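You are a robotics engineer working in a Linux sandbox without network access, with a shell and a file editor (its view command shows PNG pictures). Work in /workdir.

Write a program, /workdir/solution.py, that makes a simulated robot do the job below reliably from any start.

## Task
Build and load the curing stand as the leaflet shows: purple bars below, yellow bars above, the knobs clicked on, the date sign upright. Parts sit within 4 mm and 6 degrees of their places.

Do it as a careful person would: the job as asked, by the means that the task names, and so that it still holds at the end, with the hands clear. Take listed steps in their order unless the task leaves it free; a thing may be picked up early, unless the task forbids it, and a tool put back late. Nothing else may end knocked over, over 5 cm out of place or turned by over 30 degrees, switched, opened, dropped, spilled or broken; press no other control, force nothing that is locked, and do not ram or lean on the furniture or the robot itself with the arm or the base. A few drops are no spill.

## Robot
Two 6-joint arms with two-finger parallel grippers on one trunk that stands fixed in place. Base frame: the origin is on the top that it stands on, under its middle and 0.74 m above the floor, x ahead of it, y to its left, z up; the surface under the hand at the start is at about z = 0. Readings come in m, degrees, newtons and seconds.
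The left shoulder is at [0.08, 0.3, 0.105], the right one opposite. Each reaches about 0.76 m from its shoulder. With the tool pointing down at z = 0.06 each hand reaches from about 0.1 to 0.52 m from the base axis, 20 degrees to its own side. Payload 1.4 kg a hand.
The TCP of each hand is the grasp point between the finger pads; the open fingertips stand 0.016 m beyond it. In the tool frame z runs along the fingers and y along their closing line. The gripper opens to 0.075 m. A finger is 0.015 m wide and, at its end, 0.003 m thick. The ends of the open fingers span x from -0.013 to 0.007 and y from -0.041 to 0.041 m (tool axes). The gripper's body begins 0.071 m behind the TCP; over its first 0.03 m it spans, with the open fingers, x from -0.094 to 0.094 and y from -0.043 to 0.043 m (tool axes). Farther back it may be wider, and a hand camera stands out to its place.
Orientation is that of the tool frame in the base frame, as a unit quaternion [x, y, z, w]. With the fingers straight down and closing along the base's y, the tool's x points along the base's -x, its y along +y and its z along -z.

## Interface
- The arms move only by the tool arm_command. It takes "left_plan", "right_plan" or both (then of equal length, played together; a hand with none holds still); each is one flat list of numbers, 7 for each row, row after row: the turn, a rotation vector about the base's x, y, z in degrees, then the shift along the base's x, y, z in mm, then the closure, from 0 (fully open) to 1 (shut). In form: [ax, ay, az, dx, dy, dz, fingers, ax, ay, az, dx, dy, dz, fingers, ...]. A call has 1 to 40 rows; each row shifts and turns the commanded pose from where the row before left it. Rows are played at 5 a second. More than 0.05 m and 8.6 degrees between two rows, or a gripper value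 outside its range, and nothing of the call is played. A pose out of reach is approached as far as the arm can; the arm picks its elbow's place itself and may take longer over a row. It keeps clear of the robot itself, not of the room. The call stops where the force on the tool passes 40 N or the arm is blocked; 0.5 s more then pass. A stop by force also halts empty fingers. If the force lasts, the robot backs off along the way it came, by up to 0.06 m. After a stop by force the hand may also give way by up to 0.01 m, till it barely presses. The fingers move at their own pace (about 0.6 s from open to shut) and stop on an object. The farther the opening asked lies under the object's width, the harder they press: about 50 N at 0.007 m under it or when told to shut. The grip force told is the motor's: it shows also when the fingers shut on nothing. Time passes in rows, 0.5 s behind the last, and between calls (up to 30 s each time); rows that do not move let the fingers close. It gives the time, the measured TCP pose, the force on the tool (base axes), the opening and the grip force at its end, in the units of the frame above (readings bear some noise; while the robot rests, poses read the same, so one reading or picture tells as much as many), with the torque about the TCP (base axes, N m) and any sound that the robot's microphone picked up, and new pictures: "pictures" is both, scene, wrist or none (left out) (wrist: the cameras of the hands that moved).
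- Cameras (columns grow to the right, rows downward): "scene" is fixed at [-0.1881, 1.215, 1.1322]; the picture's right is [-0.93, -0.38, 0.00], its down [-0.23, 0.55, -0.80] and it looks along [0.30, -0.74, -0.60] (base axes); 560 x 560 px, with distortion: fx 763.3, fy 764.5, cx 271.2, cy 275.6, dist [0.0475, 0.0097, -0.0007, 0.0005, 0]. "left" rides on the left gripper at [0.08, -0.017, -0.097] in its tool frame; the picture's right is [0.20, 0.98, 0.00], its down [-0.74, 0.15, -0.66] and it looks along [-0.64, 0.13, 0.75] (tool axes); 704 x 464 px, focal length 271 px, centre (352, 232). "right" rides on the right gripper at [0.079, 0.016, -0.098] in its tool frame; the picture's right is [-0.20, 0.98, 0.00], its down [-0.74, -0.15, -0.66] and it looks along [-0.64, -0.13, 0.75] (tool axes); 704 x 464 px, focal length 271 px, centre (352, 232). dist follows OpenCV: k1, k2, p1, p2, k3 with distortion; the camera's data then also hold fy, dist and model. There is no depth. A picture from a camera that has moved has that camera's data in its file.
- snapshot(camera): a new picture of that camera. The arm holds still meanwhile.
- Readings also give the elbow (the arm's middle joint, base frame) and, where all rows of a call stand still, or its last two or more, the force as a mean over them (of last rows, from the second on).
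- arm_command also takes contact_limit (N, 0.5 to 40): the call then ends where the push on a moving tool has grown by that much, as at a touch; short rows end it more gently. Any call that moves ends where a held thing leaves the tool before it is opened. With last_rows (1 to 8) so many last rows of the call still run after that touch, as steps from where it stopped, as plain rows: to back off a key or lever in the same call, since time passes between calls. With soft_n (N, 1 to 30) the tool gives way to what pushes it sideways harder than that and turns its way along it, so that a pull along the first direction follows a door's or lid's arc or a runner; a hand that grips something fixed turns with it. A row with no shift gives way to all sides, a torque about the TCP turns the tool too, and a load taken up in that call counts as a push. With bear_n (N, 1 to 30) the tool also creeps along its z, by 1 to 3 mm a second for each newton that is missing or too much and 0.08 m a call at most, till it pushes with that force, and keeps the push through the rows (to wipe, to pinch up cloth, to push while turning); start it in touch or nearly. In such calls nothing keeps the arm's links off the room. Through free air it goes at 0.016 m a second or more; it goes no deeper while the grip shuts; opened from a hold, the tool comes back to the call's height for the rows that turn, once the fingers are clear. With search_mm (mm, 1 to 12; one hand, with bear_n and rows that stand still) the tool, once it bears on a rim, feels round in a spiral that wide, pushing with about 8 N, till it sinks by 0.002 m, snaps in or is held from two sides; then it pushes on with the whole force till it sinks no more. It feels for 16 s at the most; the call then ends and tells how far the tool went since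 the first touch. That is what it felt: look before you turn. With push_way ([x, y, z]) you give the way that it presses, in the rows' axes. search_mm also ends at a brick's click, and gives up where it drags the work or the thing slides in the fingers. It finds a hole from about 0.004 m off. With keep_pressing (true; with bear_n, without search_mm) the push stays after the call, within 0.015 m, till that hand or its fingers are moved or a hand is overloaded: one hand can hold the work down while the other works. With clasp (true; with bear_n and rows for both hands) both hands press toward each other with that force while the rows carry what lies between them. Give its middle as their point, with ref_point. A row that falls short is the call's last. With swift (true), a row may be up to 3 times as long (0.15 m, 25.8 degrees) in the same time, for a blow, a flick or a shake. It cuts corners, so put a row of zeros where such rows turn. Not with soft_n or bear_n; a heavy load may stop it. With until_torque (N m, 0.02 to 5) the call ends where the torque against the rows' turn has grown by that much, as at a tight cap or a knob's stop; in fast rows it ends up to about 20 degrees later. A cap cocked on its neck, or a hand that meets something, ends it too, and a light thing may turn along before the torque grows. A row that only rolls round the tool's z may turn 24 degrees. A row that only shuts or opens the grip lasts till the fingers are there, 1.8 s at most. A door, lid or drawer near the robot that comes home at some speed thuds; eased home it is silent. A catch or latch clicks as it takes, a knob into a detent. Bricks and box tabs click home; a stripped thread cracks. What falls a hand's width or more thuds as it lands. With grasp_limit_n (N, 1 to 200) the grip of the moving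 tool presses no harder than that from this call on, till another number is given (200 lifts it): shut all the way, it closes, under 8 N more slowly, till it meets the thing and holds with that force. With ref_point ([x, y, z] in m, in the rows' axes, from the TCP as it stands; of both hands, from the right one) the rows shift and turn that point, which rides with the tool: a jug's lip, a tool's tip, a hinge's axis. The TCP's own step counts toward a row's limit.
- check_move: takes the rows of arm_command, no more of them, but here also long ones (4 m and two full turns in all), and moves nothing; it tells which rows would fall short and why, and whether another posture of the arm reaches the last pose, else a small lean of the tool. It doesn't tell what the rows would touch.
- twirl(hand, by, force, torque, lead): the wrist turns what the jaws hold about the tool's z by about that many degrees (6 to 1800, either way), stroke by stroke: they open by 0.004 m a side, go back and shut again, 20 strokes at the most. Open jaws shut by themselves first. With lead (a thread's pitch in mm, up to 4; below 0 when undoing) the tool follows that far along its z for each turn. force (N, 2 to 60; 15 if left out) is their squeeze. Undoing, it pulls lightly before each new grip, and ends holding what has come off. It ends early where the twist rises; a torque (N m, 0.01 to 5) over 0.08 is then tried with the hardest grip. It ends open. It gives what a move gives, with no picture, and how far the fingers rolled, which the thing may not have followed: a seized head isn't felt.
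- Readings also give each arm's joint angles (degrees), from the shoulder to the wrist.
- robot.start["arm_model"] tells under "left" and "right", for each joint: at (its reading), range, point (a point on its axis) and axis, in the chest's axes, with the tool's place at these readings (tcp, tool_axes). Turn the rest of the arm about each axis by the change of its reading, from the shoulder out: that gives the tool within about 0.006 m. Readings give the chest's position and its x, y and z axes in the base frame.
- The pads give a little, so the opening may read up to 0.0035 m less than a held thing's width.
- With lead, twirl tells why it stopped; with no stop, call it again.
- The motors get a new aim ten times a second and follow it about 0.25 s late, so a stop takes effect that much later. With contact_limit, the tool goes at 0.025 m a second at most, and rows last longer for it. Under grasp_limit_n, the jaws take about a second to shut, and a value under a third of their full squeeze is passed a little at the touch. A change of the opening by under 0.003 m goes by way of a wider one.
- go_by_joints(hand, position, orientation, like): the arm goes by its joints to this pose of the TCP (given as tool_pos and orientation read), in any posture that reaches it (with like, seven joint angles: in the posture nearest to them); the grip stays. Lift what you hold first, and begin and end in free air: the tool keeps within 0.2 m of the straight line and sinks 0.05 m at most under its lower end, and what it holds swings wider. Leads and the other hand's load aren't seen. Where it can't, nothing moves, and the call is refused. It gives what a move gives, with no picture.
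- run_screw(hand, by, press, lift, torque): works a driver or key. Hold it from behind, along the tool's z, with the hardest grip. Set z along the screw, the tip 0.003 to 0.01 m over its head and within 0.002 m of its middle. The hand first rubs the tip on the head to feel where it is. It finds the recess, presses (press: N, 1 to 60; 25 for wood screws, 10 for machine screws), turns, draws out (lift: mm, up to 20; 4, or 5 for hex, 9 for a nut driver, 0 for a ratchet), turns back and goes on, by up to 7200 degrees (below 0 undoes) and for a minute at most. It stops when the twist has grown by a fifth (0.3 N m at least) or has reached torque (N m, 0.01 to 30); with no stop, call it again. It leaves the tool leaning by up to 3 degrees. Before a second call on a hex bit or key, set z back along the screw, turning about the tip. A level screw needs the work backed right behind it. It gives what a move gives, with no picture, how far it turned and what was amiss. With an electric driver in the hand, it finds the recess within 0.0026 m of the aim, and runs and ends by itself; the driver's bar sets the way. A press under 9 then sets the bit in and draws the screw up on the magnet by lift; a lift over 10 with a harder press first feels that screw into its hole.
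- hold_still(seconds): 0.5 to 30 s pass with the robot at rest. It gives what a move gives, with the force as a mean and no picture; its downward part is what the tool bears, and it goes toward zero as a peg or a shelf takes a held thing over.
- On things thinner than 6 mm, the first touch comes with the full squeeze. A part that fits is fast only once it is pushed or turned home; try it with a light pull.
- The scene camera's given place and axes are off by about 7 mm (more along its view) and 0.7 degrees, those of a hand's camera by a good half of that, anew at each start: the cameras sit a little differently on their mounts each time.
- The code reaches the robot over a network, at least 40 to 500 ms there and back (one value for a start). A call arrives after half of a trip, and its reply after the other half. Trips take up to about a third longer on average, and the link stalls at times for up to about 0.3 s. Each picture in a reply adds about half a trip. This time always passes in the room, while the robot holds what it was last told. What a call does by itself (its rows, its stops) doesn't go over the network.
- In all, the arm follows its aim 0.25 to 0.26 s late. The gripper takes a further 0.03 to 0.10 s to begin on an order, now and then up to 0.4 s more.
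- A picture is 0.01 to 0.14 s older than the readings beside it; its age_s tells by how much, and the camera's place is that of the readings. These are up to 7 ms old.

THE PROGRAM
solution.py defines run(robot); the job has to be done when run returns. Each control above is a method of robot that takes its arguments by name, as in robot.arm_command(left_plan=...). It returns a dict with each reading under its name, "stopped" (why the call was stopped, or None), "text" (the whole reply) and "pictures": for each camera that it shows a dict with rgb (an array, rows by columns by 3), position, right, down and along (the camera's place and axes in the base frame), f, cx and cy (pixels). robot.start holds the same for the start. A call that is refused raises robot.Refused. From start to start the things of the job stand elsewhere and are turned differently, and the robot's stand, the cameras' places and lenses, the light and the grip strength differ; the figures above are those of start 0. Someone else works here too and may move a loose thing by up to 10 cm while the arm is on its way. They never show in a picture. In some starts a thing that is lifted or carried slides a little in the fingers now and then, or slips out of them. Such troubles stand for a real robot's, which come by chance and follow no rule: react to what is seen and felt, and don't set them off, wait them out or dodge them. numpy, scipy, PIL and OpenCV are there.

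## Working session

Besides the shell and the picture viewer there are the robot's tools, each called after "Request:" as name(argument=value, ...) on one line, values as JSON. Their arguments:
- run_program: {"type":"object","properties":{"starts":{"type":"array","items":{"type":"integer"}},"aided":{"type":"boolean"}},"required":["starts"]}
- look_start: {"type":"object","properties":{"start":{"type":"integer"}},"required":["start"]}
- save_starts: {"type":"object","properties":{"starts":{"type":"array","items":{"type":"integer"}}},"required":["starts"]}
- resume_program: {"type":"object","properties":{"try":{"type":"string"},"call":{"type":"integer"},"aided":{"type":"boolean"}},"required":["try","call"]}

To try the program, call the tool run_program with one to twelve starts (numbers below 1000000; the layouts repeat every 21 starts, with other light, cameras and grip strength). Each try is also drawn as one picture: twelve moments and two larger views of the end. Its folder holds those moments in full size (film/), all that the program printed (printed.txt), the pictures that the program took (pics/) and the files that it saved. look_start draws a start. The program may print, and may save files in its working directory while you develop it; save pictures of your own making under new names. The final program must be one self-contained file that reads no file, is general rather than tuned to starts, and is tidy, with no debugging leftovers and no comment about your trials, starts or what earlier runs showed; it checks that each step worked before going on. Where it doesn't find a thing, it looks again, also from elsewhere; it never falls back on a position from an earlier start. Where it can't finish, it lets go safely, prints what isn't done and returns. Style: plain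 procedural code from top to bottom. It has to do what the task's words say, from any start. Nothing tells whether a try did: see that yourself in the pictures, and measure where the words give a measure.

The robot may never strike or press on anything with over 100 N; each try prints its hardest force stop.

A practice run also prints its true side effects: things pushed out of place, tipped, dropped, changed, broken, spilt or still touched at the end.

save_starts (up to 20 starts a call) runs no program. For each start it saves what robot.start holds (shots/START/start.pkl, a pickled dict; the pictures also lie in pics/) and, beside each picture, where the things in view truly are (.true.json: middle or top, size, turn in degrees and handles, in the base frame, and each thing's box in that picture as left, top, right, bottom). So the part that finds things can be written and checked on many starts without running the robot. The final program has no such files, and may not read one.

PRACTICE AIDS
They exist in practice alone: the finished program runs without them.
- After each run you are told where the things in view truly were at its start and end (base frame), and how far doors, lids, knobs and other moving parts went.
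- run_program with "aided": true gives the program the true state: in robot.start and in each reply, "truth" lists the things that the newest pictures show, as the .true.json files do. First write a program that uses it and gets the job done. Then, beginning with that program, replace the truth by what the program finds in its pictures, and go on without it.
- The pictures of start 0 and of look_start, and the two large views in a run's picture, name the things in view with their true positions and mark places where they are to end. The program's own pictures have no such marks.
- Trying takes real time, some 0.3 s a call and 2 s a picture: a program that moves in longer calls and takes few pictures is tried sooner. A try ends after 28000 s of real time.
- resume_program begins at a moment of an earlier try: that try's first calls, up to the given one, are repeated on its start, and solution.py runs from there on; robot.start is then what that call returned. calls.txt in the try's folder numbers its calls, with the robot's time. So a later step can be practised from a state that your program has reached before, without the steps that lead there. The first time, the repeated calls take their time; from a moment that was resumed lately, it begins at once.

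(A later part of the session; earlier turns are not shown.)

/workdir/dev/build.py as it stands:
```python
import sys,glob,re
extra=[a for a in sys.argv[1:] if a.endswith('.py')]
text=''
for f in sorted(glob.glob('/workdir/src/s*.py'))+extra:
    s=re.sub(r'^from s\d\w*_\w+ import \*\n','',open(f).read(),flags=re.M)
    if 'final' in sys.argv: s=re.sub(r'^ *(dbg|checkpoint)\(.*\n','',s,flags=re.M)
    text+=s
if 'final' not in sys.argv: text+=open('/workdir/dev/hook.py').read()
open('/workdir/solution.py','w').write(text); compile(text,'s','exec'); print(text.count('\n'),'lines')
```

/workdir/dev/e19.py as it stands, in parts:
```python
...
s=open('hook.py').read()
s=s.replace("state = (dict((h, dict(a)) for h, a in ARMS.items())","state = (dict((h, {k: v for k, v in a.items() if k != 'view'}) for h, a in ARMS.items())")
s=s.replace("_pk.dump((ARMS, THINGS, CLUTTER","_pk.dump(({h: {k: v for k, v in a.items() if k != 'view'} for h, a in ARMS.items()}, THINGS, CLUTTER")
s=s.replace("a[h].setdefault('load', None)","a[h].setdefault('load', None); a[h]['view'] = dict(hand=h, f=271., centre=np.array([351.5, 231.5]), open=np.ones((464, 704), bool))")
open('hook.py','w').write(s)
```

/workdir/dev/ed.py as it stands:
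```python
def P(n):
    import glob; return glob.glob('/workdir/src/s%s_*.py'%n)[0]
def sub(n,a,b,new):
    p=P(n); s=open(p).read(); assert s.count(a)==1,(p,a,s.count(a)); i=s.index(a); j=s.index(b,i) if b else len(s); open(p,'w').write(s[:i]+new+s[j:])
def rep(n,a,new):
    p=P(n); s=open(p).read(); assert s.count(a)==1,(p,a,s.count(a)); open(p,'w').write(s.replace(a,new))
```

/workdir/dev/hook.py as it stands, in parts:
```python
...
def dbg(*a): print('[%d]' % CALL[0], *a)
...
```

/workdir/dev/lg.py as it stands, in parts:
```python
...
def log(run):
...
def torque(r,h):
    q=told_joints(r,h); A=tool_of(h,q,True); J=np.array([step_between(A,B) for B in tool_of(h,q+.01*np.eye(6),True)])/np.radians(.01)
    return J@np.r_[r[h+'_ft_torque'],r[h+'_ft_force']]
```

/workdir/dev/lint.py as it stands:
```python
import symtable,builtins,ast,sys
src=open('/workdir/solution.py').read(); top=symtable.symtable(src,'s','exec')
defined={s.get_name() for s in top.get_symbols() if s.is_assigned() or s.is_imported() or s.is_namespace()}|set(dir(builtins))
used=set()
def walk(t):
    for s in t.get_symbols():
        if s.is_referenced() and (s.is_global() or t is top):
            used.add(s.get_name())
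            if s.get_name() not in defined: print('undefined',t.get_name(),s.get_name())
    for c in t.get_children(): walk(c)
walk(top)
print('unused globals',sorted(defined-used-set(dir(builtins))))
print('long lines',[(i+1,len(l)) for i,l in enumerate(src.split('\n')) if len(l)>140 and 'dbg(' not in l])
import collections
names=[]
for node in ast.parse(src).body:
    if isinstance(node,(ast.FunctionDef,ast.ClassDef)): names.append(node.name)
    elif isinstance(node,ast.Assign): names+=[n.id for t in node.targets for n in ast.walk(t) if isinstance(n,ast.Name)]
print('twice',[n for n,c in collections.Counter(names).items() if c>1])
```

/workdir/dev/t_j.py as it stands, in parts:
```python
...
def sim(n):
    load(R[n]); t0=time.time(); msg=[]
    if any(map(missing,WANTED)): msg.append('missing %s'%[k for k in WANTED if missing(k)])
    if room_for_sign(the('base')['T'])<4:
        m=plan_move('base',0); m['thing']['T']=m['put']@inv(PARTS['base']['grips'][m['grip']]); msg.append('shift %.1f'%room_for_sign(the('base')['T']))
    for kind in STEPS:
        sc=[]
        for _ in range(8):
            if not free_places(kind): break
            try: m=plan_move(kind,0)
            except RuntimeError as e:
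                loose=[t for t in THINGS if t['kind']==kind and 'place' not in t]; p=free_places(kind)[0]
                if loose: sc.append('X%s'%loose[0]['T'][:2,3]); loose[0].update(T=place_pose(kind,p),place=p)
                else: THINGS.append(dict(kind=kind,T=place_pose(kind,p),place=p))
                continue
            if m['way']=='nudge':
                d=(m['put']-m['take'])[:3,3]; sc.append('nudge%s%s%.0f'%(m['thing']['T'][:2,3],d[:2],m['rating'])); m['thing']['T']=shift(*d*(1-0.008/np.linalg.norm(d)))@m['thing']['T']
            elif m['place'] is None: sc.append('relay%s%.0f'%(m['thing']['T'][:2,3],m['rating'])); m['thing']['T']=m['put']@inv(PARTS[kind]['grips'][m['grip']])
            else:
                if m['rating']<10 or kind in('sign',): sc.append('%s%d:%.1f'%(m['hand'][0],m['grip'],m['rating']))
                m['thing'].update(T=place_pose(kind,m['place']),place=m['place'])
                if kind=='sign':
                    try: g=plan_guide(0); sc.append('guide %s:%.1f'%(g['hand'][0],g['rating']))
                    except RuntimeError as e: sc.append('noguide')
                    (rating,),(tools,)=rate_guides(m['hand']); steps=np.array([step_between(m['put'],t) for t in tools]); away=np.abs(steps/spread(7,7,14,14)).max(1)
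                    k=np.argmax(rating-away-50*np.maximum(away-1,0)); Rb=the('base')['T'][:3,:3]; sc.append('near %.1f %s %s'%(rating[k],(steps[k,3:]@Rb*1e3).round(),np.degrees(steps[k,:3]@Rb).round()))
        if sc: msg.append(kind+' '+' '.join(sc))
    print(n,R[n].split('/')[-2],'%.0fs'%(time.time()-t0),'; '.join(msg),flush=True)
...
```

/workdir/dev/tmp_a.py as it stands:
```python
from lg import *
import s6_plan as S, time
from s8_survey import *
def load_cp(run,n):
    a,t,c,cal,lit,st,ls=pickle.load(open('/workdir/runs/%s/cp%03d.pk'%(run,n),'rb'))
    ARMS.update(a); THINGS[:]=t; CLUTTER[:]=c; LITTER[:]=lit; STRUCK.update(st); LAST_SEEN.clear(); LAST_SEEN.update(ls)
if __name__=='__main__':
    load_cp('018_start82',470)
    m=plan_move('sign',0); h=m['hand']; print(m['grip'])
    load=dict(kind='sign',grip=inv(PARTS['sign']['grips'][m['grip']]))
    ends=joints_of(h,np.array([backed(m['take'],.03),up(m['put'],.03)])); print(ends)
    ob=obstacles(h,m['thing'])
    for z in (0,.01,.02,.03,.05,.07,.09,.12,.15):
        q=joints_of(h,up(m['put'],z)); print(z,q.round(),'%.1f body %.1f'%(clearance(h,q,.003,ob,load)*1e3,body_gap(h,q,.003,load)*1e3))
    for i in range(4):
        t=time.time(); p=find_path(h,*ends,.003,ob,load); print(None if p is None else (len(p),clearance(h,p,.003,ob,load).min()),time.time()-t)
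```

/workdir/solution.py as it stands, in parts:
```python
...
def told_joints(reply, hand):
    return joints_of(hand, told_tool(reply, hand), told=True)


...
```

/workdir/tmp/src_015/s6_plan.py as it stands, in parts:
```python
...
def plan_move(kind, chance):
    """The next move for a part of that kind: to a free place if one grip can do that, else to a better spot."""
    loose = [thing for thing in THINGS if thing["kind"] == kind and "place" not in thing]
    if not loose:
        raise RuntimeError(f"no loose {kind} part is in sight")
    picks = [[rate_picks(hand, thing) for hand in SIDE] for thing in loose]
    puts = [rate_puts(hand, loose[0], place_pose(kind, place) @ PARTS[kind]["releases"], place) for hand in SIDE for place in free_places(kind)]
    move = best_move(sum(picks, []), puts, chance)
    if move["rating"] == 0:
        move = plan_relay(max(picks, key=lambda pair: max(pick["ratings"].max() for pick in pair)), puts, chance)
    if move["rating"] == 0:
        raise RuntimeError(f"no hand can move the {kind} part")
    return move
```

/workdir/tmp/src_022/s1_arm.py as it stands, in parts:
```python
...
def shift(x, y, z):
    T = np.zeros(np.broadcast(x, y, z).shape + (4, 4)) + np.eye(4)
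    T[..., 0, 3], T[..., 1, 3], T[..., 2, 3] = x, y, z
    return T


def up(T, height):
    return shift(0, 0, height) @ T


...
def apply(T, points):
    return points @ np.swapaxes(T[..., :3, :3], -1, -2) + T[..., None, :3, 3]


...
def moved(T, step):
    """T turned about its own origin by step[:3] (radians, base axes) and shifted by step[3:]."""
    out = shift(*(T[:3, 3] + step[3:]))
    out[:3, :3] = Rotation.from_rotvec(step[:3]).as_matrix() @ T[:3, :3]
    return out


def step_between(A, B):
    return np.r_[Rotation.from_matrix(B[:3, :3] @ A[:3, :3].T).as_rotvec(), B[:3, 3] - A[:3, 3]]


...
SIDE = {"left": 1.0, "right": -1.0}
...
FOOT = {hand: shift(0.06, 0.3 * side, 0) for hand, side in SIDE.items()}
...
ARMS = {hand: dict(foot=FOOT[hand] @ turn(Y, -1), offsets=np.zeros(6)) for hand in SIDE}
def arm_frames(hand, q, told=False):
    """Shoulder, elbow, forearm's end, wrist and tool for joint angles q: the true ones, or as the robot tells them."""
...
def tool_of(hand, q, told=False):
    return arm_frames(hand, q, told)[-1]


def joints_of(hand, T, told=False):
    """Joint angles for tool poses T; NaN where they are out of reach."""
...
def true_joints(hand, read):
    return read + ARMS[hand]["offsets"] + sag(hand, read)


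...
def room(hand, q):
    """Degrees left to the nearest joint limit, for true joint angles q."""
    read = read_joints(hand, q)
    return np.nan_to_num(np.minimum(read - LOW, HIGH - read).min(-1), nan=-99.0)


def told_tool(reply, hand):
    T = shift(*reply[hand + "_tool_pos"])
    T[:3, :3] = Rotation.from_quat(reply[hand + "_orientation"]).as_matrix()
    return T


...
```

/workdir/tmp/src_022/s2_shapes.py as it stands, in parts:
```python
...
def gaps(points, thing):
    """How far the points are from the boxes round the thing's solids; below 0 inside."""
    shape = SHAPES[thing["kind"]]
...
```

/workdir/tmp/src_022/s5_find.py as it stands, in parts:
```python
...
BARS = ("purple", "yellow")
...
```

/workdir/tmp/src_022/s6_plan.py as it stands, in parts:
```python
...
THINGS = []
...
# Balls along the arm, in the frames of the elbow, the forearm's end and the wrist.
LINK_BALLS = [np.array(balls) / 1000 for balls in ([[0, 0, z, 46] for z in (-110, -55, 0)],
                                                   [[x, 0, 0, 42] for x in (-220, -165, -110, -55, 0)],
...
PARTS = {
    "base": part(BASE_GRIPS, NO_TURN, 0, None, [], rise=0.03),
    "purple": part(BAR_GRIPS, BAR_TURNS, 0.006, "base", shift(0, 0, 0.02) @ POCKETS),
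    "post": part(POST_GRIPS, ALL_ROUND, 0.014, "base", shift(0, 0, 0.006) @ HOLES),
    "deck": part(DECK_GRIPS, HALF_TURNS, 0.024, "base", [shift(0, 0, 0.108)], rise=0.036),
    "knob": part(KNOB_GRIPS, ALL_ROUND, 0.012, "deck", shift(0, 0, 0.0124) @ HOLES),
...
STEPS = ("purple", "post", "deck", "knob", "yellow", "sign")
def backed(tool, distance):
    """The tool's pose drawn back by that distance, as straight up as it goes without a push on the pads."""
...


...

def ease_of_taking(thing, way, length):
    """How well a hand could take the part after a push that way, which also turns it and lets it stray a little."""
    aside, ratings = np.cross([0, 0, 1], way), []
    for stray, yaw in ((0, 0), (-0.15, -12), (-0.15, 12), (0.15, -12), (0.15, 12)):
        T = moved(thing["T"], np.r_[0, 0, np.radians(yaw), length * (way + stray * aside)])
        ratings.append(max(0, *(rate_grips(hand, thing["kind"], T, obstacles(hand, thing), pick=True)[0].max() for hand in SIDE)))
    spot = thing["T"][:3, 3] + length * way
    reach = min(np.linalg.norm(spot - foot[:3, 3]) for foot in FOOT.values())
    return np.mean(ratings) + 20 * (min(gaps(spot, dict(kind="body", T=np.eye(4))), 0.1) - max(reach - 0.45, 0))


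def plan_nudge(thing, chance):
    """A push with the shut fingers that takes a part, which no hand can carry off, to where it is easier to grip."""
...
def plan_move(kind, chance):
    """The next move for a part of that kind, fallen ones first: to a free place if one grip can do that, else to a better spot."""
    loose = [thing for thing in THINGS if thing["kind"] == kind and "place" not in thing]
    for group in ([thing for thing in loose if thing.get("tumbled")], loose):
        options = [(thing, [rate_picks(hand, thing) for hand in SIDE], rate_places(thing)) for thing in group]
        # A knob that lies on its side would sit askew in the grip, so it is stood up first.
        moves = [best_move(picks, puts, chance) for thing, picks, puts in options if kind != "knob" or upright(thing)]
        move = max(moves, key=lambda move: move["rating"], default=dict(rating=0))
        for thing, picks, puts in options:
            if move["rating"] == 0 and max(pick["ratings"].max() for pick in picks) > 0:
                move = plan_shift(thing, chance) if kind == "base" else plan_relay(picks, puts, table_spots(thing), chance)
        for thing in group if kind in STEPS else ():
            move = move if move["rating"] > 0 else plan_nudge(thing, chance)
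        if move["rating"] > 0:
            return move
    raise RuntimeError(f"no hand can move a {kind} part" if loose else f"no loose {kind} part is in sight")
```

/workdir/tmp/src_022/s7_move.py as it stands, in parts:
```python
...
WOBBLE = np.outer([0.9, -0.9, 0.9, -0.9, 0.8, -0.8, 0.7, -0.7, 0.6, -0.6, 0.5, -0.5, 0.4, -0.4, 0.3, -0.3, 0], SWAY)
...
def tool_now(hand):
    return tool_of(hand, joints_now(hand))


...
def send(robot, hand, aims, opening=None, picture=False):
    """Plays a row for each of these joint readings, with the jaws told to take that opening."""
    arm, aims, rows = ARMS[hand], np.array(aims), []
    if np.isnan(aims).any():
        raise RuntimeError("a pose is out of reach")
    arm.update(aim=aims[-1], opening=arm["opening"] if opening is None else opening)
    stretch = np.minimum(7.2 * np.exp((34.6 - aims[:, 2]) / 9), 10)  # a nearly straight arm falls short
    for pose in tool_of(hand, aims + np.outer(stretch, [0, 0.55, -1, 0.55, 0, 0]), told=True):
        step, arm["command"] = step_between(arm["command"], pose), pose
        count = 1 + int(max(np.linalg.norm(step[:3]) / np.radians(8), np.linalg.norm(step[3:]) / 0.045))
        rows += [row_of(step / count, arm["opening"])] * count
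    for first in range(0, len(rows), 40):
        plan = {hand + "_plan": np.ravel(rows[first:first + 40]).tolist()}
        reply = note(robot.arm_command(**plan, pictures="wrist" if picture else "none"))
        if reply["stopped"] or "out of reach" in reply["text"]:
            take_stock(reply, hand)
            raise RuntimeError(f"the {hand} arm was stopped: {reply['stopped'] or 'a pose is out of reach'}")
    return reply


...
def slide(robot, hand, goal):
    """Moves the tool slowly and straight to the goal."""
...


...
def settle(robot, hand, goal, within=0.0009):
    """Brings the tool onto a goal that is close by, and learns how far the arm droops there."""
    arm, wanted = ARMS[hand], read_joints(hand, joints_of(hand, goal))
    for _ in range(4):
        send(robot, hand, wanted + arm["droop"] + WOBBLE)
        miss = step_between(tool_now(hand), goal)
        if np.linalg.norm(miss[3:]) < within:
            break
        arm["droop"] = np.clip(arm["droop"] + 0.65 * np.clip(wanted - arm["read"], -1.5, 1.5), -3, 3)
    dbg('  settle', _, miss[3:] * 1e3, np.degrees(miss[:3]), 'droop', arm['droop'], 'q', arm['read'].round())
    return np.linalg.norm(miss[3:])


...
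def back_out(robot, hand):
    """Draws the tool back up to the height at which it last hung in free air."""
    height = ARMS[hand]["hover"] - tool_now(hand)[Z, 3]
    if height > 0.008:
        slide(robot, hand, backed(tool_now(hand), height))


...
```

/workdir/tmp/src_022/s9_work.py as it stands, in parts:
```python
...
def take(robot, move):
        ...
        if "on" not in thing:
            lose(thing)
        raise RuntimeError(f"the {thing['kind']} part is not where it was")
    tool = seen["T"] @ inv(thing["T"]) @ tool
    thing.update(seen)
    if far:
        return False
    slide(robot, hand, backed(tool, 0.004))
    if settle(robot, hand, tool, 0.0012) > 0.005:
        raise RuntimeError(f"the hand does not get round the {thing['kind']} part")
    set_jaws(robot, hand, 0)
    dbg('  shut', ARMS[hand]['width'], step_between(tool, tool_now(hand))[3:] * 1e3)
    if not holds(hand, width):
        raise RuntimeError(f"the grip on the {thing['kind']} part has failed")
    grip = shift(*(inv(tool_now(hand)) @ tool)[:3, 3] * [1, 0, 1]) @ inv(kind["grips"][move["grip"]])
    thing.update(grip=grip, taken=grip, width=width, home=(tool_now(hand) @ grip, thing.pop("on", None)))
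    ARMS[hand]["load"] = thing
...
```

View /workdir/tmp/m.png

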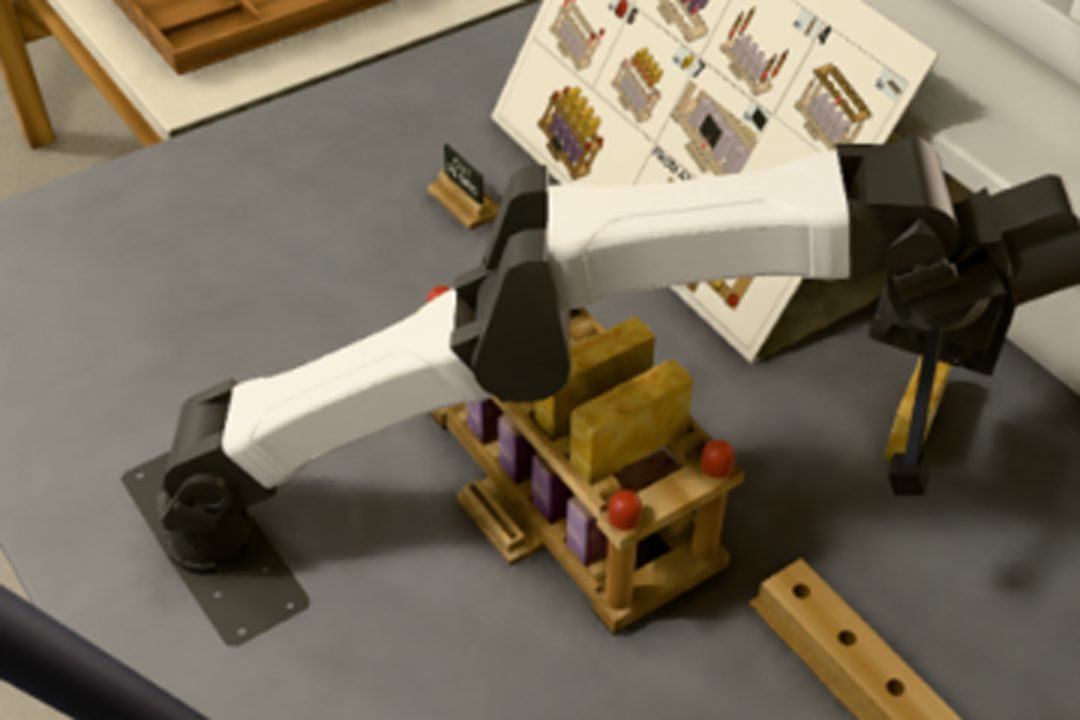

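```bash
cd /workdir/dev; export OMP_NUM_THREADS=1 OPENBLAS_NUM_THREADS=1; cat > t_p.py <<'E'
from tmp_a import *
L=log('022_start113'); load_cp('022_start113',608); h='left'
T=None
for n in L:
    nm,kw,r,_=L[n]
    if nm=='go_by_joints' and kw['hand']==h: T=shift(*kw['position']); T[:3,:3]=Rotation.from_quat(kw['orientation']).as_matrix()
    if T is None or nm!='arm_command': continue
    for row in np.reshape(kw.get(h+'_plan',[]),(-1,7)): T=moved(T,np.r_[np.radians(row[:3]),row[3:6]/1e3])
    if n in (509,510,511,512,513,514,515,564,565,612,613,614,615,616,617,618,620,621,622):
        print(n,'cmd',joints_of(h,T,True).round(1),'read',np.delete(r['left_joint angles'],2),'miss',(step_between(told_tool(r,h),T)[3:]*1e3).round(1),'elbow z %.0f'%(r['left_elbow'][2]*1e3),np.round(r['left_ft_force']))
    if r['stopped']: T=told_tool(r,h)
print(ARMS[h]['offsets'],ARMS[h]['foot'][:3,3])
E
python t_p.py; grep -B6 -A3 "upper arm" ../runs/015_start51/printed.txt | cut -c1-200 | head -30; sed -n '/^\[478\] yellow/,/^\[549\]/p' ../runs/016_start50/printed.txt | cut -c1-200 | head -8
```

```text
509 cmd [ 31.3  56.2  34.1  56.8 117.4  40.9] read [ 31.1  56.3  32.8  57.7 117.1  40.8] miss [-0.8 -0.8 -5.1] elbow z 252 [-1.  1. -0.]
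510 cmd [ 31.3  56.2  34.1  56.8 117.4  40.9] read [ 31.2  56.3  32.6  57.7 117.1  40.8] miss [-0.6 -0.  -5. ] elbow z 251 [-1.  1. -0.]
511 cmd [ 31.3  53.1  48.9  44.8 117.6  41.1] read [ 31.2  53.9  49.2  44.8 117.1  40.8] miss [ 1.2 -0.3  9.3] elbow z 261 [ 2. -0. -0.]
512 cmd [ 31.3  53.   50.   43.8 117.6  41.1] read [ 31.2  53.1  49.7  44.  117.4  41. ] miss [-0.5 -0.1  0.1] elbow z 263 [ 1. -0. -0.]
513 cmd [ 31.3  52.4  51.   43.3 117.7  41. ] read [ 31.2  52.3  51.6  42.8 117.6  40.9] miss [ 0.1 -0.8  1.4] elbow z 266 [-0.  0. -0.]
514 cmd [ 31.3  52.5  50.7  43.5 117.7  41.1] read [ 31.3  52.7  51.2  43.2 117.7  41. ] miss [ 0.3 -1.   4.7] elbow z 265 [ 1. -1. -0.]
515 cmd [ 31.3  52.2  50.8  43.5 117.6  41.1] read [ 31.3  52.2  50.4  43.4 117.6  41. ] miss [-1.5  0.5 -2.2] elbow z 267 [-0. -0. -1.]
564 cmd [ 35.6  61.3  25.6  62.7 132.8  56.5] read [ 35.5  56.2  24.8  63.  132.1  56.5] miss [  1.3   0.5 -53.6] elbow z 252 [-4.  4.  0.]
565 cmd [ 35.6  63.5  23.5  63.3 133.7  56.5] read [ 35.5  56.2  24.3  63.6 132.8  56.8] miss [  4.5  -1.6 -65.5] elbow z 252 [-2.  2.  0.]
612 cmd [ 35.6  59.8  30.5  59.2 133.6  56.3] read [ 35.5  57.8  30.2  59.4 132.9  56.4] miss [ -0.1   1.4 -19.4] elbow z 246 [0. 1. 1.]
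613 cmd [ 35.6  59.8  30.5  59.2 133.6  56.3] read [ 35.5  57.9  30.3  59.4 132.9  56.4] miss [ -0.1   1.4 -19.2] elbow z 246 [-2.  1.  0.]
614 cmd [ 36.   58.6  41.6  50.2 134.2  57.7] read [ 35.8  59.1  40.6  51.3 133.8  57.5] miss [ 0.5 -0.7  0.1] elbow z 241 [ 1. -0.  1.]
615 cmd [ 36.   58.5  42.9  49.2 134.2  57.7] read [ 35.9  58.6  44.1  48.6 134.2  57.5] miss [ 1.7 -2.   7.9] elbow z 243 [-1.  0. -0.]
616 cmd [ 36.   57.5  43.6  48.7 134.2  57.7] read [ 35.9  57.2  44.1  48.2 134.1  57.6] miss [-0.8 -0.6 -0.5] elbow z 248 [-1.  1.  0.]
617 cmd [ 36.1  57.4  44.5  48.5 134.3  57.8] read [ 36.   57.5  43.9  48.6 134.3  57.9] miss [-1.4  0.7 -2.3] elbow z 247 [2. 0. 0.]
618 cmd [ 36.   57.2  45.4  48.  134.2  57.7] read [ 35.9  57.5  45.1  48.1 134.2  57.7] miss [-1.  -0.8  1.3] elbow z 247 [0. 1. 0.]
620 cmd [ 36.   57.6  41.2  51.5 134.2  57.7] read [ 35.9  58.5  40.8  52.4 133.3  57.4] miss [ 2.1 -1.1  9.2] elbow z 243 [ 1. -1. -2.]
621 cmd [ 36.   64.6  21.   65.4 134.1  57.6] read [ 35.5  56.5  10.1  72.4 132.8  55.1] miss [  13.4  -11.9 -126.9] elbow z 251 [-5.  2. 13.]
622 cmd [ 35.5  51.6  21.3  67.2 132.7  55.2] read [ 35.7  60.1   6.9  79.  132.6  55. ] miss [10.8 -5.6 22.8] elbow z 236 [ 0.  0. -2.]
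[-0.12  0.1  -0.64  2.93 -0.25 -2.53] [ 0.07  0.3  -0.  ]
[845]   settle 3 [-0.21 -0.45 -1.5 ] [-0.1   0.03  0.01] droop [-0.05 -0.69  0.88 -0.29 -0.22 -0.17] q [ 29.  50.  51.  63.  51. -68.]
[846]   shut 0.003 [-0.18  0.94  1.72]
[847]   ease 0.0 0.0 [-1.54  0.47  2.48] [-0.33  0.17  0.01] F [-1.  -1.1 -0.1] 
Trouble: the right arm finds no way
Trouble: a pose is out of reach
Trouble: a pose is out of reach
  [851] stopped: stopped in row 4 (right hand): the arm was blocked (upper arm on something outside); the commanded pose is now the measured one
Trouble: the right arm was stopped: stopped in row 4 (right hand): the arm was blocked (upper arm on something outside); the commanded pose is now the measured one
Trouble: a pose is out of reach
Trouble: a pose is out of reach
Not done: ['sign']
[478] yellow left grip 24 place 1 12.6 [0.61 0.06 0.03]
[485]   target open 75 0.95 109 [-0.05  0.46 -0.46] [-0.04 -0.04  0.82] doubt [0.3  0.19 0.08] TRUE bar [621.  60.  30.] yaw 29.0 tilt 0
[490]   settle 3 [ 2.15 -0.47  4.21] [-0.17 -0.35 -0.05] droop [-0.33  1.19 -2.69  1.45 -0.28 -0.24] q [ 37.  52.  59.  32. 142.  52.]
[491]   shut 0.0245 [-0.74 -0.96 -1.41]
[492]   ease 0.0 0.0 [ -4.59   1.31 -12.15] [ 0.63  1.99 -0.39] F [ 0.5  0.8 -1.8] 
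[495]   load 0.93 54 (0.93) [-0.36 -0.08  0.04] [-0.05 -0.31  0.08] doubt [0.54 0.25 0.46] TRUE bar [314. 207. 189.] yaw -1.0 tilt 1
[495]   stand deck 0.84 174 [0.72 2.55 1.43] [-0.05  0.   -0.01] doubt [0.15 0.06 0.09]
[495]   miss [  8.68   0.34 -39.21] [-0.92 -0.68  0.45]
```

```bash
cd /workdir/dev; export OMP_NUM_THREADS=1 OPENBLAS_NUM_THREADS=1; cat > t_p.py <<'E'
from tmp_a import *
for run in sorted(glob.glob('/workdir/runs/02[12]_*')):
    if not glob.glob(run+'/log.pk'): continue
    L=log(run); out=[]
    for h in SIDE:
        T=None
        for n in L:
            nm,kw,r,_=L[n]
            if nm=='go_by_joints' and kw['hand']==h: T=shift(*kw['position']); T[:3,:3]=Rotation.from_quat(kw['orientation']).as_matrix()
            if T is None or nm!='arm_command' or h+'_plan' not in kw: continue
            for row in np.reshape(kw.get(h+'_plan',[]),(-1,7)): T=moved(T,np.r_[np.radians(row[:3]),row[3:6]/1e3])
            c=joints_of(h,T,True)
            if not c[2]>37 and (r.get('pictures') or r['stopped']): print(run[-8:],n,h[0],'cmd',c[1:4].round(1),'read',np.array(r[h+'_joint angles'])[[1,3,4]],'tau',torque(r,h)[1:3].round(1),'F',np.round(r[h+'_ft_force']),'STOP'*bool(r['stopped']))
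            if r['stopped']: T=told_tool(r,h)
E
python t_p.py 2>&1 | tail -40
```

```text
start100 469 r cmd [36.9 36.1 82.9] read [36.3 36.6 82.6] tau [0.1 0.4] F [-1. -2. -1.] 
start108 473 l cmd [55.  30.3 83.3] read [53.1 33.7 81.3] tau [0.8 0.8] F [-0.  2. -2.] 
start108 422 r cmd [62.5 30.6 50.5] read [62.3 29.7 51.3] tau [-0.3 -0.1] F [-1. -0.  1.] 
start113 510 l cmd [56.2 34.1 56.8] read [56.3 32.6 57.7] tau [0.  0.2] F [-1.  1. -0.] 
start113 565 l cmd [63.5 23.5 63.3] read [56.2 24.3 63.6] tau [-0.2  0.2] F [-2.  2.  0.] STOP
start113 613 l cmd [59.8 30.5 59.2] read [57.9 30.3 59.4] tau [-0.2  0.2] F [-2.  1.  0.] 
start113 621 l cmd [64.6 21.  65.4] read [56.5 10.1 72.4] tau [-7.8 -4.2] F [-5.  2. 13.] STOP
start113 622 l cmd [51.6 21.3 67.2] read [60.1  6.9 79. ] tau [0.9 0.6] F [ 0.  0. -2.] STOP
start114 469 r cmd [56.  36.5 62.5] read [52.6 35.9 62.8] tau [0.1 1.1] F [-7. -1. -1.] 
```

```bash
cd /workdir/dev; export OMP_NUM_THREADS=1 OPENBLAS_NUM_THREADS=1; cat > t_p.py <<'E'
from tmp_a import *
rows=[]
for run in sorted(glob.glob('/workdir/runs/018_*')+glob.glob('/workdir/runs/02[12]_*')+glob.glob('/workdir/runs/016_start5[01]')):
    if not glob.glob(run+'/log.pk'): continue
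    L=log(run)
    for h in SIDE:
        T=None
        for n in L:
            nm,kw,r,st=L[n]
            if nm=='go_by_joints' and kw['hand']==h: T=shift(*kw['position']); T[:3,:3]=Rotation.from_quat(kw['orientation']).as_matrix()
            if T is None or nm!='arm_command' or h+'_plan' not in kw: continue
            for row in np.reshape(kw.get(h+'_plan',[]),(-1,7)): T=moved(T,np.r_[np.radians(row[:3]),row[3:6]/1e3])
            if st and r.get('pictures'):
                c=joints_of(h,T,True); rd=np.delete(r[h+'_joint angles'],2)
                if rd[1]>40:
                    ARMS.update(st[0]); F=arm_frames(h,true_joints(h,rd)); s=np.linspace(-.2,0,21); P=apply(F[1],np.outer(s,[0,0,1]))
                    g=np.min([gaps(P,t) for t in st[1] if t['kind'] not in('pedestal','trunk')],0)
                    rows.append((g.min()*1e3,run[-12:],n,h[0],c[1]-rd[1],c[2]-rd[2],rd[1],rd[2],s[g.argmin()]*1e3))
            if r['stopped']: T=told_tool(r,h)
rows.sort()
for r in rows[:14]: print('axis gap %.0f %s %d %s  dq1 %.1f dq2 %.1f q1 %.1f q2 %.1f at s %.0f'%r)
print(len(rows),'largest dq1')
for r in sorted(rows,key=lambda r:-np.nan_to_num(r[4]))[:10]: print('axis gap %.0f %s %d %s  dq1 %.1f dq2 %.1f q1 %.1f q2 %.1f at s %.0f'%r)
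L=log('022_start113')
for n in range(619,627): print(n,L[n][2]['left_elbow'],L[n][2]['left_joint angles'][:5],np.round(L[n][2]['left_tool_pos'],3),L[n][2]['t'])
E
python t_p.py 2>&1 | tail -40
```

```text
axis gap 31 /018_start74 552 l  dq1 0.8 dq2 -1.1 q1 52.4 q2 40.1 at s -160
axis gap 34 /018_start74 630 l  dq1 -0.7 dq2 0.7 q1 51.5 q2 43.5 at s -160
axis gap 34 /018_start74 674 l  dq1 -1.0 dq2 1.2 q1 51.4 q2 45.2 at s -160
axis gap 35 /018_start74 664 l  dq1 -1.0 dq2 1.0 q1 50.8 q2 46.6 at s -160
axis gap 35 /018_start74 641 l  dq1 -0.8 dq2 1.1 q1 50.6 q2 46.1 at s -160
axis gap 36 /018_start74 655 l  dq1 -0.6 dq2 0.4 q1 50.5 q2 46.9 at s -160
axis gap 38 /018_start74 636 l  dq1 -0.3 dq2 1.2 q1 48.8 q2 56.8 at s -160
axis gap 39 /018_start74 659 l  dq1 -0.5 dq2 1.9 q1 48.7 q2 57.4 at s -160
axis gap 39 /018_start74 647 l  dq1 -0.3 dq2 1.4 q1 48.7 q2 57.1 at s -160
axis gap 39 /018_start74 668 l  dq1 -0.6 dq2 1.8 q1 48.6 q2 57.8 at s -160
axis gap 39 /018_start74 678 l  dq1 -0.6 dq2 2.0 q1 48.6 q2 57.6 at s -160
axis gap 39 /018_start74 661 l  dq1 -0.3 dq2 2.2 q1 48.5 q2 58.4 at s -160
axis gap 39 /018_start74 652 l  dq1 0.0 dq2 1.9 q1 48.5 q2 58.0 at s -160
axis gap 39 /018_start74 638 l  dq1 -0.0 dq2 1.4 q1 48.5 q2 58.3 at s -160
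94 largest dq1
axis gap 56 022_start114 469 r  dq1 3.4 dq2 0.6 q1 52.6 q2 35.9 at s -70
axis gap 58 /021_start95 500 l  dq1 2.2 dq2 -3.1 q1 50.0 q2 44.1 at s -140
axis gap 52 022_start108 473 l  dq1 1.9 dq2 -3.4 q1 53.1 q2 33.7 at s -70
axis gap 54 022_start113 613 l  dq1 1.9 dq2 0.2 q1 57.9 q2 30.3 at s -40
axis gap 180 /018_start78 208 l  dq1 1.7 dq2 -2.2 q1 45.5 q2 45.0 at s -200
axis gap 166 /021_start88 235 l  dq1 1.4 dq2 -1.7 q1 41.2 q2 45.7 at s -200
axis gap 150 022_start107 236 l  dq1 1.4 dq2 -1.4 q1 43.6 q2 41.7 at s -200
axis gap 92 /021_start84 523 r  dq1 1.4 dq2 -0.9 q1 49.9 q2 40.2 at s -200
axis gap 114 /018_start70 267 r  dq1 1.3 dq2 -2.1 q1 46.5 q2 53.9 at s -200
axis gap 94 022_start106 380 r  dq1 1.3 dq2 -1.4 q1 51.1 q2 45.2 at s -200
619 [0.257, 0.1579, 0.247] [35.9, 57.5, 0.0, 44.5, 48.5] [0.58 0.03 0.05] 2094.0
620 [0.259, 0.1561, 0.2429] [35.9, 58.5, 0.0, 40.8, 52.4] [0.58 0.03 0.06] 2097.8
621 [0.255, 0.1601, 0.251] [35.5, 56.5, 0.0, 10.1, 72.4] [0.57 0.04 0.22] 2099.7
622 [0.262, 0.1549, 0.2359] [35.7, 60.1, 0.0, 6.9, 79.0] [0.56 0.05 0.19] 2100.4
623 [0.2631, 0.1542, 0.235] [35.7, 60.6, 0.0, 10.4, 77.8] [0.56 0.04 0.17] 2101.4
624 [0.273, 0.147, 0.2099] [35.7, 66.5, 0.0, 0.9, 81.0] [0.56 0.04 0.16] 2116.5
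625 [0.2679, 0.1491, 0.2208] [35.8, 63.9, 0.0, 9.5, 77.9] [0.56 0.04 0.14] 2117.7
626 [0.265, 0.1529, 0.2301] [35.7, 61.7, 0.0, 12.5, 74.9] [0.57 0.04 0.15] 2119.2
```

```bash
cd /workdir/dev; export OMP_NUM_THREADS=1 OPENBLAS_NUM_THREADS=1; cat > t_p.py <<'E'
from tmp_a import *
rows=[]
for run in sorted(glob.glob('/workdir/runs/01[68]_*')+glob.glob('/workdir/runs/02[012]_*')):
    if not glob.glob(run+'/log.pk'): continue
    L=log(run)
    for h in SIDE:
        T=None
        for n in L:
            nm,kw,r,st=L[n]
            if nm=='go_by_joints' and kw['hand']==h: T=shift(*kw['position']); T[:3,:3]=Rotation.from_quat(kw['orientation']).as_matrix()
            if T is None or nm!='arm_command' or h+'_plan' not in kw: continue
            R=np.reshape(kw.get(h+'_plan',[]),(-1,7))
            for row in R: T=moved(T,np.r_[np.radians(row[:3]),row[3:6]/1e3])
            c=joints_of(h,T,True); rd=np.delete(r[h+'_joint angles'],2)
            if c[2]<70 and not r['stopped'] and (len(R)==17 or r.get('pictures')): rows.append(np.r_[c,rd-c,len(R)==17,int(run.split('/')[-1][:3]),int(run.split('start')[1]),n])
            if r['stopped']: T=told_tool(r,h)
A=np.array(rows); np.save('../tmp/str.npy',A)
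for s in (1,0):
  for lo,hi in ((20,31),(31,35),(35,39),(39,43),(43,48),(48,55),(55,62),(62,70)):
    B=A[(A[:,2]>=lo)&(A[:,2]<hi)&(A[:,12]==s)]
    if len(B): print('settle' if s else 'look',lo,hi,len(B),'dq2 %.1f sd %.1f  dq1 %.1f sd %.1f'%(B[:,8].mean(),B[:,8].std(),B[:,7].mean(),B[:,7].std()))
for a in A[(A[:,2]<39)][:30]: print(a[13:].astype(int),int(a[12]),a[1:5].round(),a[7:10].round(1))
E
python t_p.py 2>&1 | tail -50; grep -B4 "does not get round" ../runs/022_start107/printed.txt | cut -c1-200
```

```text
settle 31 35 1 dq2 0.7 sd 0.0  dq1 -0.4 sd 0.0
settle 35 39 3 dq2 0.5 sd 0.1  dq1 -0.0 sd 0.3
settle 39 43 4 dq2 0.4 sd 0.6  dq1 -0.1 sd 0.3
settle 43 48 12 dq2 -0.0 sd 0.6  dq1 0.0 sd 0.4
settle 48 55 46 dq2 -0.2 sd 1.2  dq1 0.3 sd 0.6
settle 55 62 139 dq2 -0.1 sd 0.8  dq1 0.2 sd 0.3
settle 62 70 284 dq2 0.1 sd 0.5  dq1 0.2 sd 0.3
look 20 31 4 dq2 0.8 sd 1.6  dq1 -1.1 sd 0.8
look 31 35 3 dq2 -0.9 sd 1.3  dq1 -0.2 sd 0.7
look 35 39 6 dq2 -0.5 sd 2.1  dq1 -0.6 sd 1.6
look 39 43 14 dq2 1.0 sd 1.2  dq1 -1.0 sd 0.7
look 43 48 16 dq2 -0.1 sd 0.8  dq1 -0.0 sd 0.9
look 48 55 36 dq2 0.5 sd 0.7  dq1 -0.5 sd 0.5
look 55 62 94 dq2 0.3 sd 0.9  dq1 -0.4 sd 0.5
look 62 70 127 dq2 0.4 sd 0.6  dq1 -0.3 sd 0.5
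[ 16  48 657] 0 [53. 35. 87. 60.] [ 2.1 -5.1  1.4]
[ 16  49 633] 0 [ 62.  34.  44. 117.] [ 0.4 -2.1  0.9]
[ 16  51 629] 1 [ 57.  34.  26. 113.] [-0.4  0.7 -0.4]
[ 16  51 630] 1 [ 56.  36.  24. 113.] [-0.4  0.6 -0.3]
[ 16  51 631] 1 [ 55.  37.  24. 113.] [ 0.3  0.3 -0.1]
[ 16  51 632] 1 [ 55.  38.  23. 113.] [-0.   0.5 -0.3]
[ 16  51 633] 0 [ 55.  38.  23. 113.] [-0.   0.5 -0.3]
[ 16  51 643] 0 [ 53.  38.  22. 115.] [-0.6  0.3 -0.4]
[ 18  66 383] 0 [63. 29. 52. 84.] [-0.2  0.9 -0.2]
[ 18  74 552] 0 [ 53.  39.  69. 124.] [-0.8  1.1 -0.7]
[ 18  78 547] 0 [54. 34. 79. 77.] [-1.2  0.9 -0.5]
[ 21 100 469] 0 [ 37.  36.  83. 124.] [-0.6  0.5 -0.3]
[ 22 108 473] 0 [ 55.  30.  83. 115.] [-1.9  3.4 -2. ]
[ 22 108 422] 0 [63. 31. 51. 85.] [-0.2 -0.9  0.8]
[ 22 113 510] 0 [ 56.  34.  57. 117.] [ 0.1 -1.5  0.9]
[ 22 113 613] 0 [ 60.  31.  59. 134.] [-1.9 -0.2  0.2]
[ 22 114 469] 0 [ 56.  36.  62. 139.] [-3.4 -0.6  0.3]
[232]   check post 0.87 vs 0.80 110 [ 1.38 -0.08 -2.39] [-0.02 -0.74  0.03] doubt [0.97 0.12 0.48] 
[232] post left grip 12 place 3 14.8 [ 0.41 -0.1   0.01] post
[236]   target open 75 0.89 114 [-1.52  0.47  0.43] [ 0.04 -0.01  0.27] doubt [0.31 0.32 0.21] 
[241]   settle 3 [ 0.31  2.13 -5.79] [0.41 0.34 0.12] droop [-0.01 -0.34  0.35  0.04  0.05  0.18] q [48. 40. 58. 52. 85. -4.]
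Trouble: the hand does not get round the post part
```

```bash
cd /workdir/dev; export OMP_NUM_THREADS=1 OPENBLAS_NUM_THREADS=1; grep -l "stretch" ../runs/*/solution.py | cut -d/ -f3 | cut -c1-3 | uniq | tr '\n' ' '; grep -l "34.6\|stretch" *.py; cat > t_p.py <<'E'
from tmp_a import *
for run in sorted(glob.glob('/workdir/runs/00[89]_*')+glob.glob('/workdir/runs/01[0-57]_*')):
    if not glob.glob(run+'/log.pk'): continue
    try: L=log(run)
    except Exception as e: continue
    k=0
    for h in SIDE:
        T=told_tool(L[min(L)][2],h)
        for n in L:
            nm,kw,r=L[n][:3]
            if nm=='go_by_joints' and kw['hand']==h: T=shift(*kw['position']); T[:3,:3]=Rotation.from_quat(kw['orientation']).as_matrix()
            if nm!='arm_command' or h+'_plan' not in kw: continue
            R=np.reshape(kw.get(h+'_plan',[]),(-1,7))
            for row in R: T=moved(T,np.r_[np.radians(row[:3]),row[3:6]/1e3])
            c=joints_of(h,T,True); rd=np.delete(r[h+'_joint angles'],2)
            if c[2]<44 and not r['stopped'] and (len(R)==17 or r.get('pictures')) and k<4: k+=1; print(run[-11:],n,h[0],len(R),c[:5].round(1),(rd-c)[1:4].round(1),'ik',(told_joints(r,h)-rd)[1:4].round(1))
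            if r['stopped']: T=told_tool(r,h)
E
python t_p.py 2>&1 | tail -36
```

```text
012 013 014 015 016 017 018 019 020 021 022 010_start37 243 r 1 [60.1 49.7 35.3 51.3 86.2] [-3.2  4.9 -2.7] ik [ 0.1 -0.3  0.2]
010_start37 245 r 17 [60.6 50.9 37.9 48.8 86.8] [-1.9  4.4 -2.9] ik [-0.1  0.1 -0. ]
010_start37 246 r 17 [60.2 52.  36.8 49.8 86.4] [-1.8  3.3 -2.5] ik [-0.   0.1 -0. ]
010_start37 247 r 17 [60.1 52.2 35.9 50.3 86.3] [-1.8  5.  -3.7] ik [ 0.  -0.1  0.1]
013_start55 85 l 1 [38.1 48.2 42.  84.7 56.8] [-1.5  2.  -1.3] ik [-0.2  0.4 -0.2]
015_start43 148 l 1 [ 78.7  61.7  23.6  83.8 117.9] [-1.8  3.6 -1.7] ik [ 0.1 -0.2  0.1]
015_start43 150 l 17 [ 78.6  55.9  41.9  70.7 117.6] [-0.3  1.9 -0.7] ik [ 0.  -0.1  0.1]
015_start43 151 l 17 [ 78.5  55.1  42.5  70.2 118.1] [0.3 0.6 0.2] ik [ 0.1 -0.2  0.1]
015_start43 152 l 17 [ 78.5  54.4  43.7  69.3 118.5] [-0.1  1.3 -0.1] ik [-0.1  0.2 -0.1]
015_start45 388 l 1 [ 32.1  55.8  41.3  44.8 105.8] [-1.3  2.  -1. ] ik [-0.1  0.1 -0.1]
015_start45 519 l 1 [ 69.4  56.2  28.1  84.9 115.6] [-1.1  0.3 -0.1] ik [-0.1  0.2 -0.1]
015_start51 627 r 1 [  1.1  55.4  37.4  60.9 138.4] [-2.2  0.7 -0.4] ik [ 0.1 -0.1  0. ]
015_start51 840 r 1 [29.1 53.1 39.3 73.2 51.2] [-1.   0.8 -0.5] ik [-0.1  0.3 -0.3]
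015_start60 499 l 1 [ 74.5  55.9  28.8  81.7 118. ] [ 2.4 -3.9  2.1] ik [ 0.   0.  -0.1]
```

```bash
cd /workdir/dev; export OMP_NUM_THREADS=1 OPENBLAS_NUM_THREADS=1; cat > e27.py <<'E'
from ed import *
rep(7,'''    stretch = np.minimum(7.2 * np.exp((34.6 - aims[:, 2]) / 9), 10)  # a nearly straight arm falls short
    for pose in tool_of(hand, aims + np.outer(stretch, [0, 0.55, -1, 0.55, 0, 0]), told=True):
''','''    for pose in tool_of(hand, aims, told=True):
''')
rep(6,'''([[0, 0, z, 46] for z in (-110, -55, 0)],''','''([[0, 0, z, r] for z, r in ((-110, 46), (-70, 61), (-35, 63), (0, 63))],''')
rep(6,'''    """The next move for a part of that kind, fallen ones first: to a free place if one grip can do that, else to a better spot."""
    loose = [thing for thing in THINGS if thing["kind"] == kind and "place" not in thing]
    for group in ([thing for thing in loose if thing.get("tumbled")], loose):
''','''    """The next move for a part of that kind: to a free place if one grip can do that, else to a better spot.

    Fallen parts come first, and then the far-off yellow bars, while the elbow still passes over the empty deck.
    """
    loose = [thing for thing in THINGS if thing["kind"] == kind and "place" not in thing]
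    fallen = [thing for thing in loose if thing.get("tumbled")]
    far_off = [thing for thing in loose if kind == "yellow" and reach_to(thing["T"][:3, 3]) > 0.48]
    for group in (fallen, far_off, loose):
''')
rep(6,'''        for thing in group if kind in STEPS else ():
            move = move if move["rating"] > 0 else plan_nudge(thing, chance)
        if move["rating"] > 0:
            return move
''','''        if move["rating"] > 0:
            return move
    for thing in loose if kind in STEPS else ():
        if (move := plan_nudge(thing, chance))["rating"] > 0:
            return move
''')
rep(6,'''    reach = min(np.linalg.norm(spot - foot[:3, 3]) for foot in FOOT.values())
    return np.mean(ratings) + 20 * (min(gaps(spot, dict(kind="body", T=np.eye(4))), 0.1) - max(reach - 0.45, 0))
''','''    return np.mean(ratings) + 20 * (min(gaps(spot, dict(kind="body", T=np.eye(4))), 0.1) - max(reach_to(spot) - 0.45, 0))
''')
rep(6,'''def ease_of_taking(''','''def reach_to(spot):
    return min(np.linalg.norm(spot - foot[:3, 3]) for foot in FOOT.values())


def ease_of_taking(''')
rep(7,'''    for _ in range(4):
        send(robot, hand, wanted + arm["droop"] + WOBBLE)
        miss = step_between(tool_now(hand), goal)
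        if np.linalg.norm(miss[3:]) < within:
            break
''','''    for allowed in 3 * [within] + 3 * [0.003]:
        send(robot, hand, wanted + arm["droop"] + WOBBLE)
        miss = step_between(tool_now(hand), goal)
        if np.linalg.norm(miss[3:]) < allowed:
            break
''')
rep(7,'''dbg('  settle', _, ''','''dbg('  settle', allowed, ''')
rep(9,'''    if settle(robot, hand, tool, 0.0012) > 0.005:''','''    if settle(robot, hand, tool, 0.0012) > (0.007 if thing["kind"] in (*BARS, "post") else 0.005):''')
rep(7,'''    """Draws the tool back up to the height at which it last hung in free air."""
    height = ARMS[hand]["hover"] - tool_now(hand)[Z, 3]
    if height > 0.008:
        slide(robot, hand, backed(tool_now(hand), height))
''','''    """Draws the tool back up to the height at which it last hung in free air, as far as the arm reaches."""
    for height in np.arange(ARMS[hand]["hover"] - tool_now(hand)[Z, 3], 0.008, -0.005):
        if room(hand, joints_of(hand, backed(tool_now(hand), height))) > -4:
            slide(robot, hand, backed(tool_now(hand), height))
            break
''')
E
python e27.py; python build.py; python lint.py; sed -i 's/^        if sc: msg/        if sc: msg/' t_j.py; python - <<'E'
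s=open('/workdir/dev/t_j.py').read()
s=s.replace("                if m['rating']<10 or kind in('sign',):","                q=joints_of(m['hand'],np.array([backed(m['take'],PARTS[kind]['rise']),up(m['put'],PARTS[kind]['rise'])]))\n                if q[:,2].min()<36: sc.append('e%.0f'%q[:,2].min())\n                if m['rating']<11 or kind in('sign',):")
s=s.replace("                    (rating,),(tools,)=rate_guides","                    continue\n                    (rating,),(tools,)=rate_guides")
open('/workdir/dev/t_j.py','w').write(s)
E
(timeout 560 python t_j.py 0 > ../tmp/j0.txt 2>&1 &) ; timeout 560 python t_j.py 1 > ../tmp/j1.txt 2>&1; sleep 20; cat ../tmp/j0.txt ../tmp/j1.txt
```

```text
2015 lines
unused globals ['_os']
long lines [(1981, 155), (2001, 233), (2004, 156), (2006, 208), (2007, 157)]
twice ['run']
0 021_start84 20s purple r63:9.8; sign l38:11.4 guide r:15.5
2 022_start107 19s sign l4:15.1 guide l:15.6
4 021_start88 23s sign l4:14.3 guide l:15.5
6 016_start48 18s missing ['rack', 'post']; sign l5:14.6 guide r:15.4
8 022_start113 20s yellow l4:10.0; sign l5:14.9 guide l:15.5
10 018_start73 25s sign l4:15.1 guide l:15.5
12 016_start54 18s sign r4:13.7 guide r:15.6
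14 021_start98 22s sign l4:15.0 guide l:15.4
16 021_start100 24s yellow l23:10.1; sign l4:15.0 guide l:15.4
18 015_start60 21s purple l67:9.2; yellow e35; sign l4:15.0 guide l:15.4
20 021_start104 25s yellow l19:10.1; sign l5:15.0 guide l:15.5
1 022_start106 23s yellow r19:10.5 r65:6.7; sign l5:14.6 guide r:15.5
3 022_start108 23s yellow l20:9.6; sign l6:13.3 guide l:11.7
5 016_start47 40s yellow relay[ 0.27 -0.54]14; sign l5:14.5 guide r:15.5
7 022_start112 22s sign l5:14.7 guide r:15.4
9 022_start114 19s yellow r25:9.3; sign l37:13.4 guide r:15.5
11 022_start116 29s shift 6.5; yellow l0:10.6; sign l26:13.5 guide l:15.2
13 022_start118 19s sign l47:12.6 guide r:11.8
15 018_start78 18s yellow r18:11.0; sign r36:13.8 guide r:15.6
17 021_start101 22s sign l4:15.0 guide l:15.5
19 021_start103 24s yellow l72:10.0; sign l5:14.9 guide l:15.6
```

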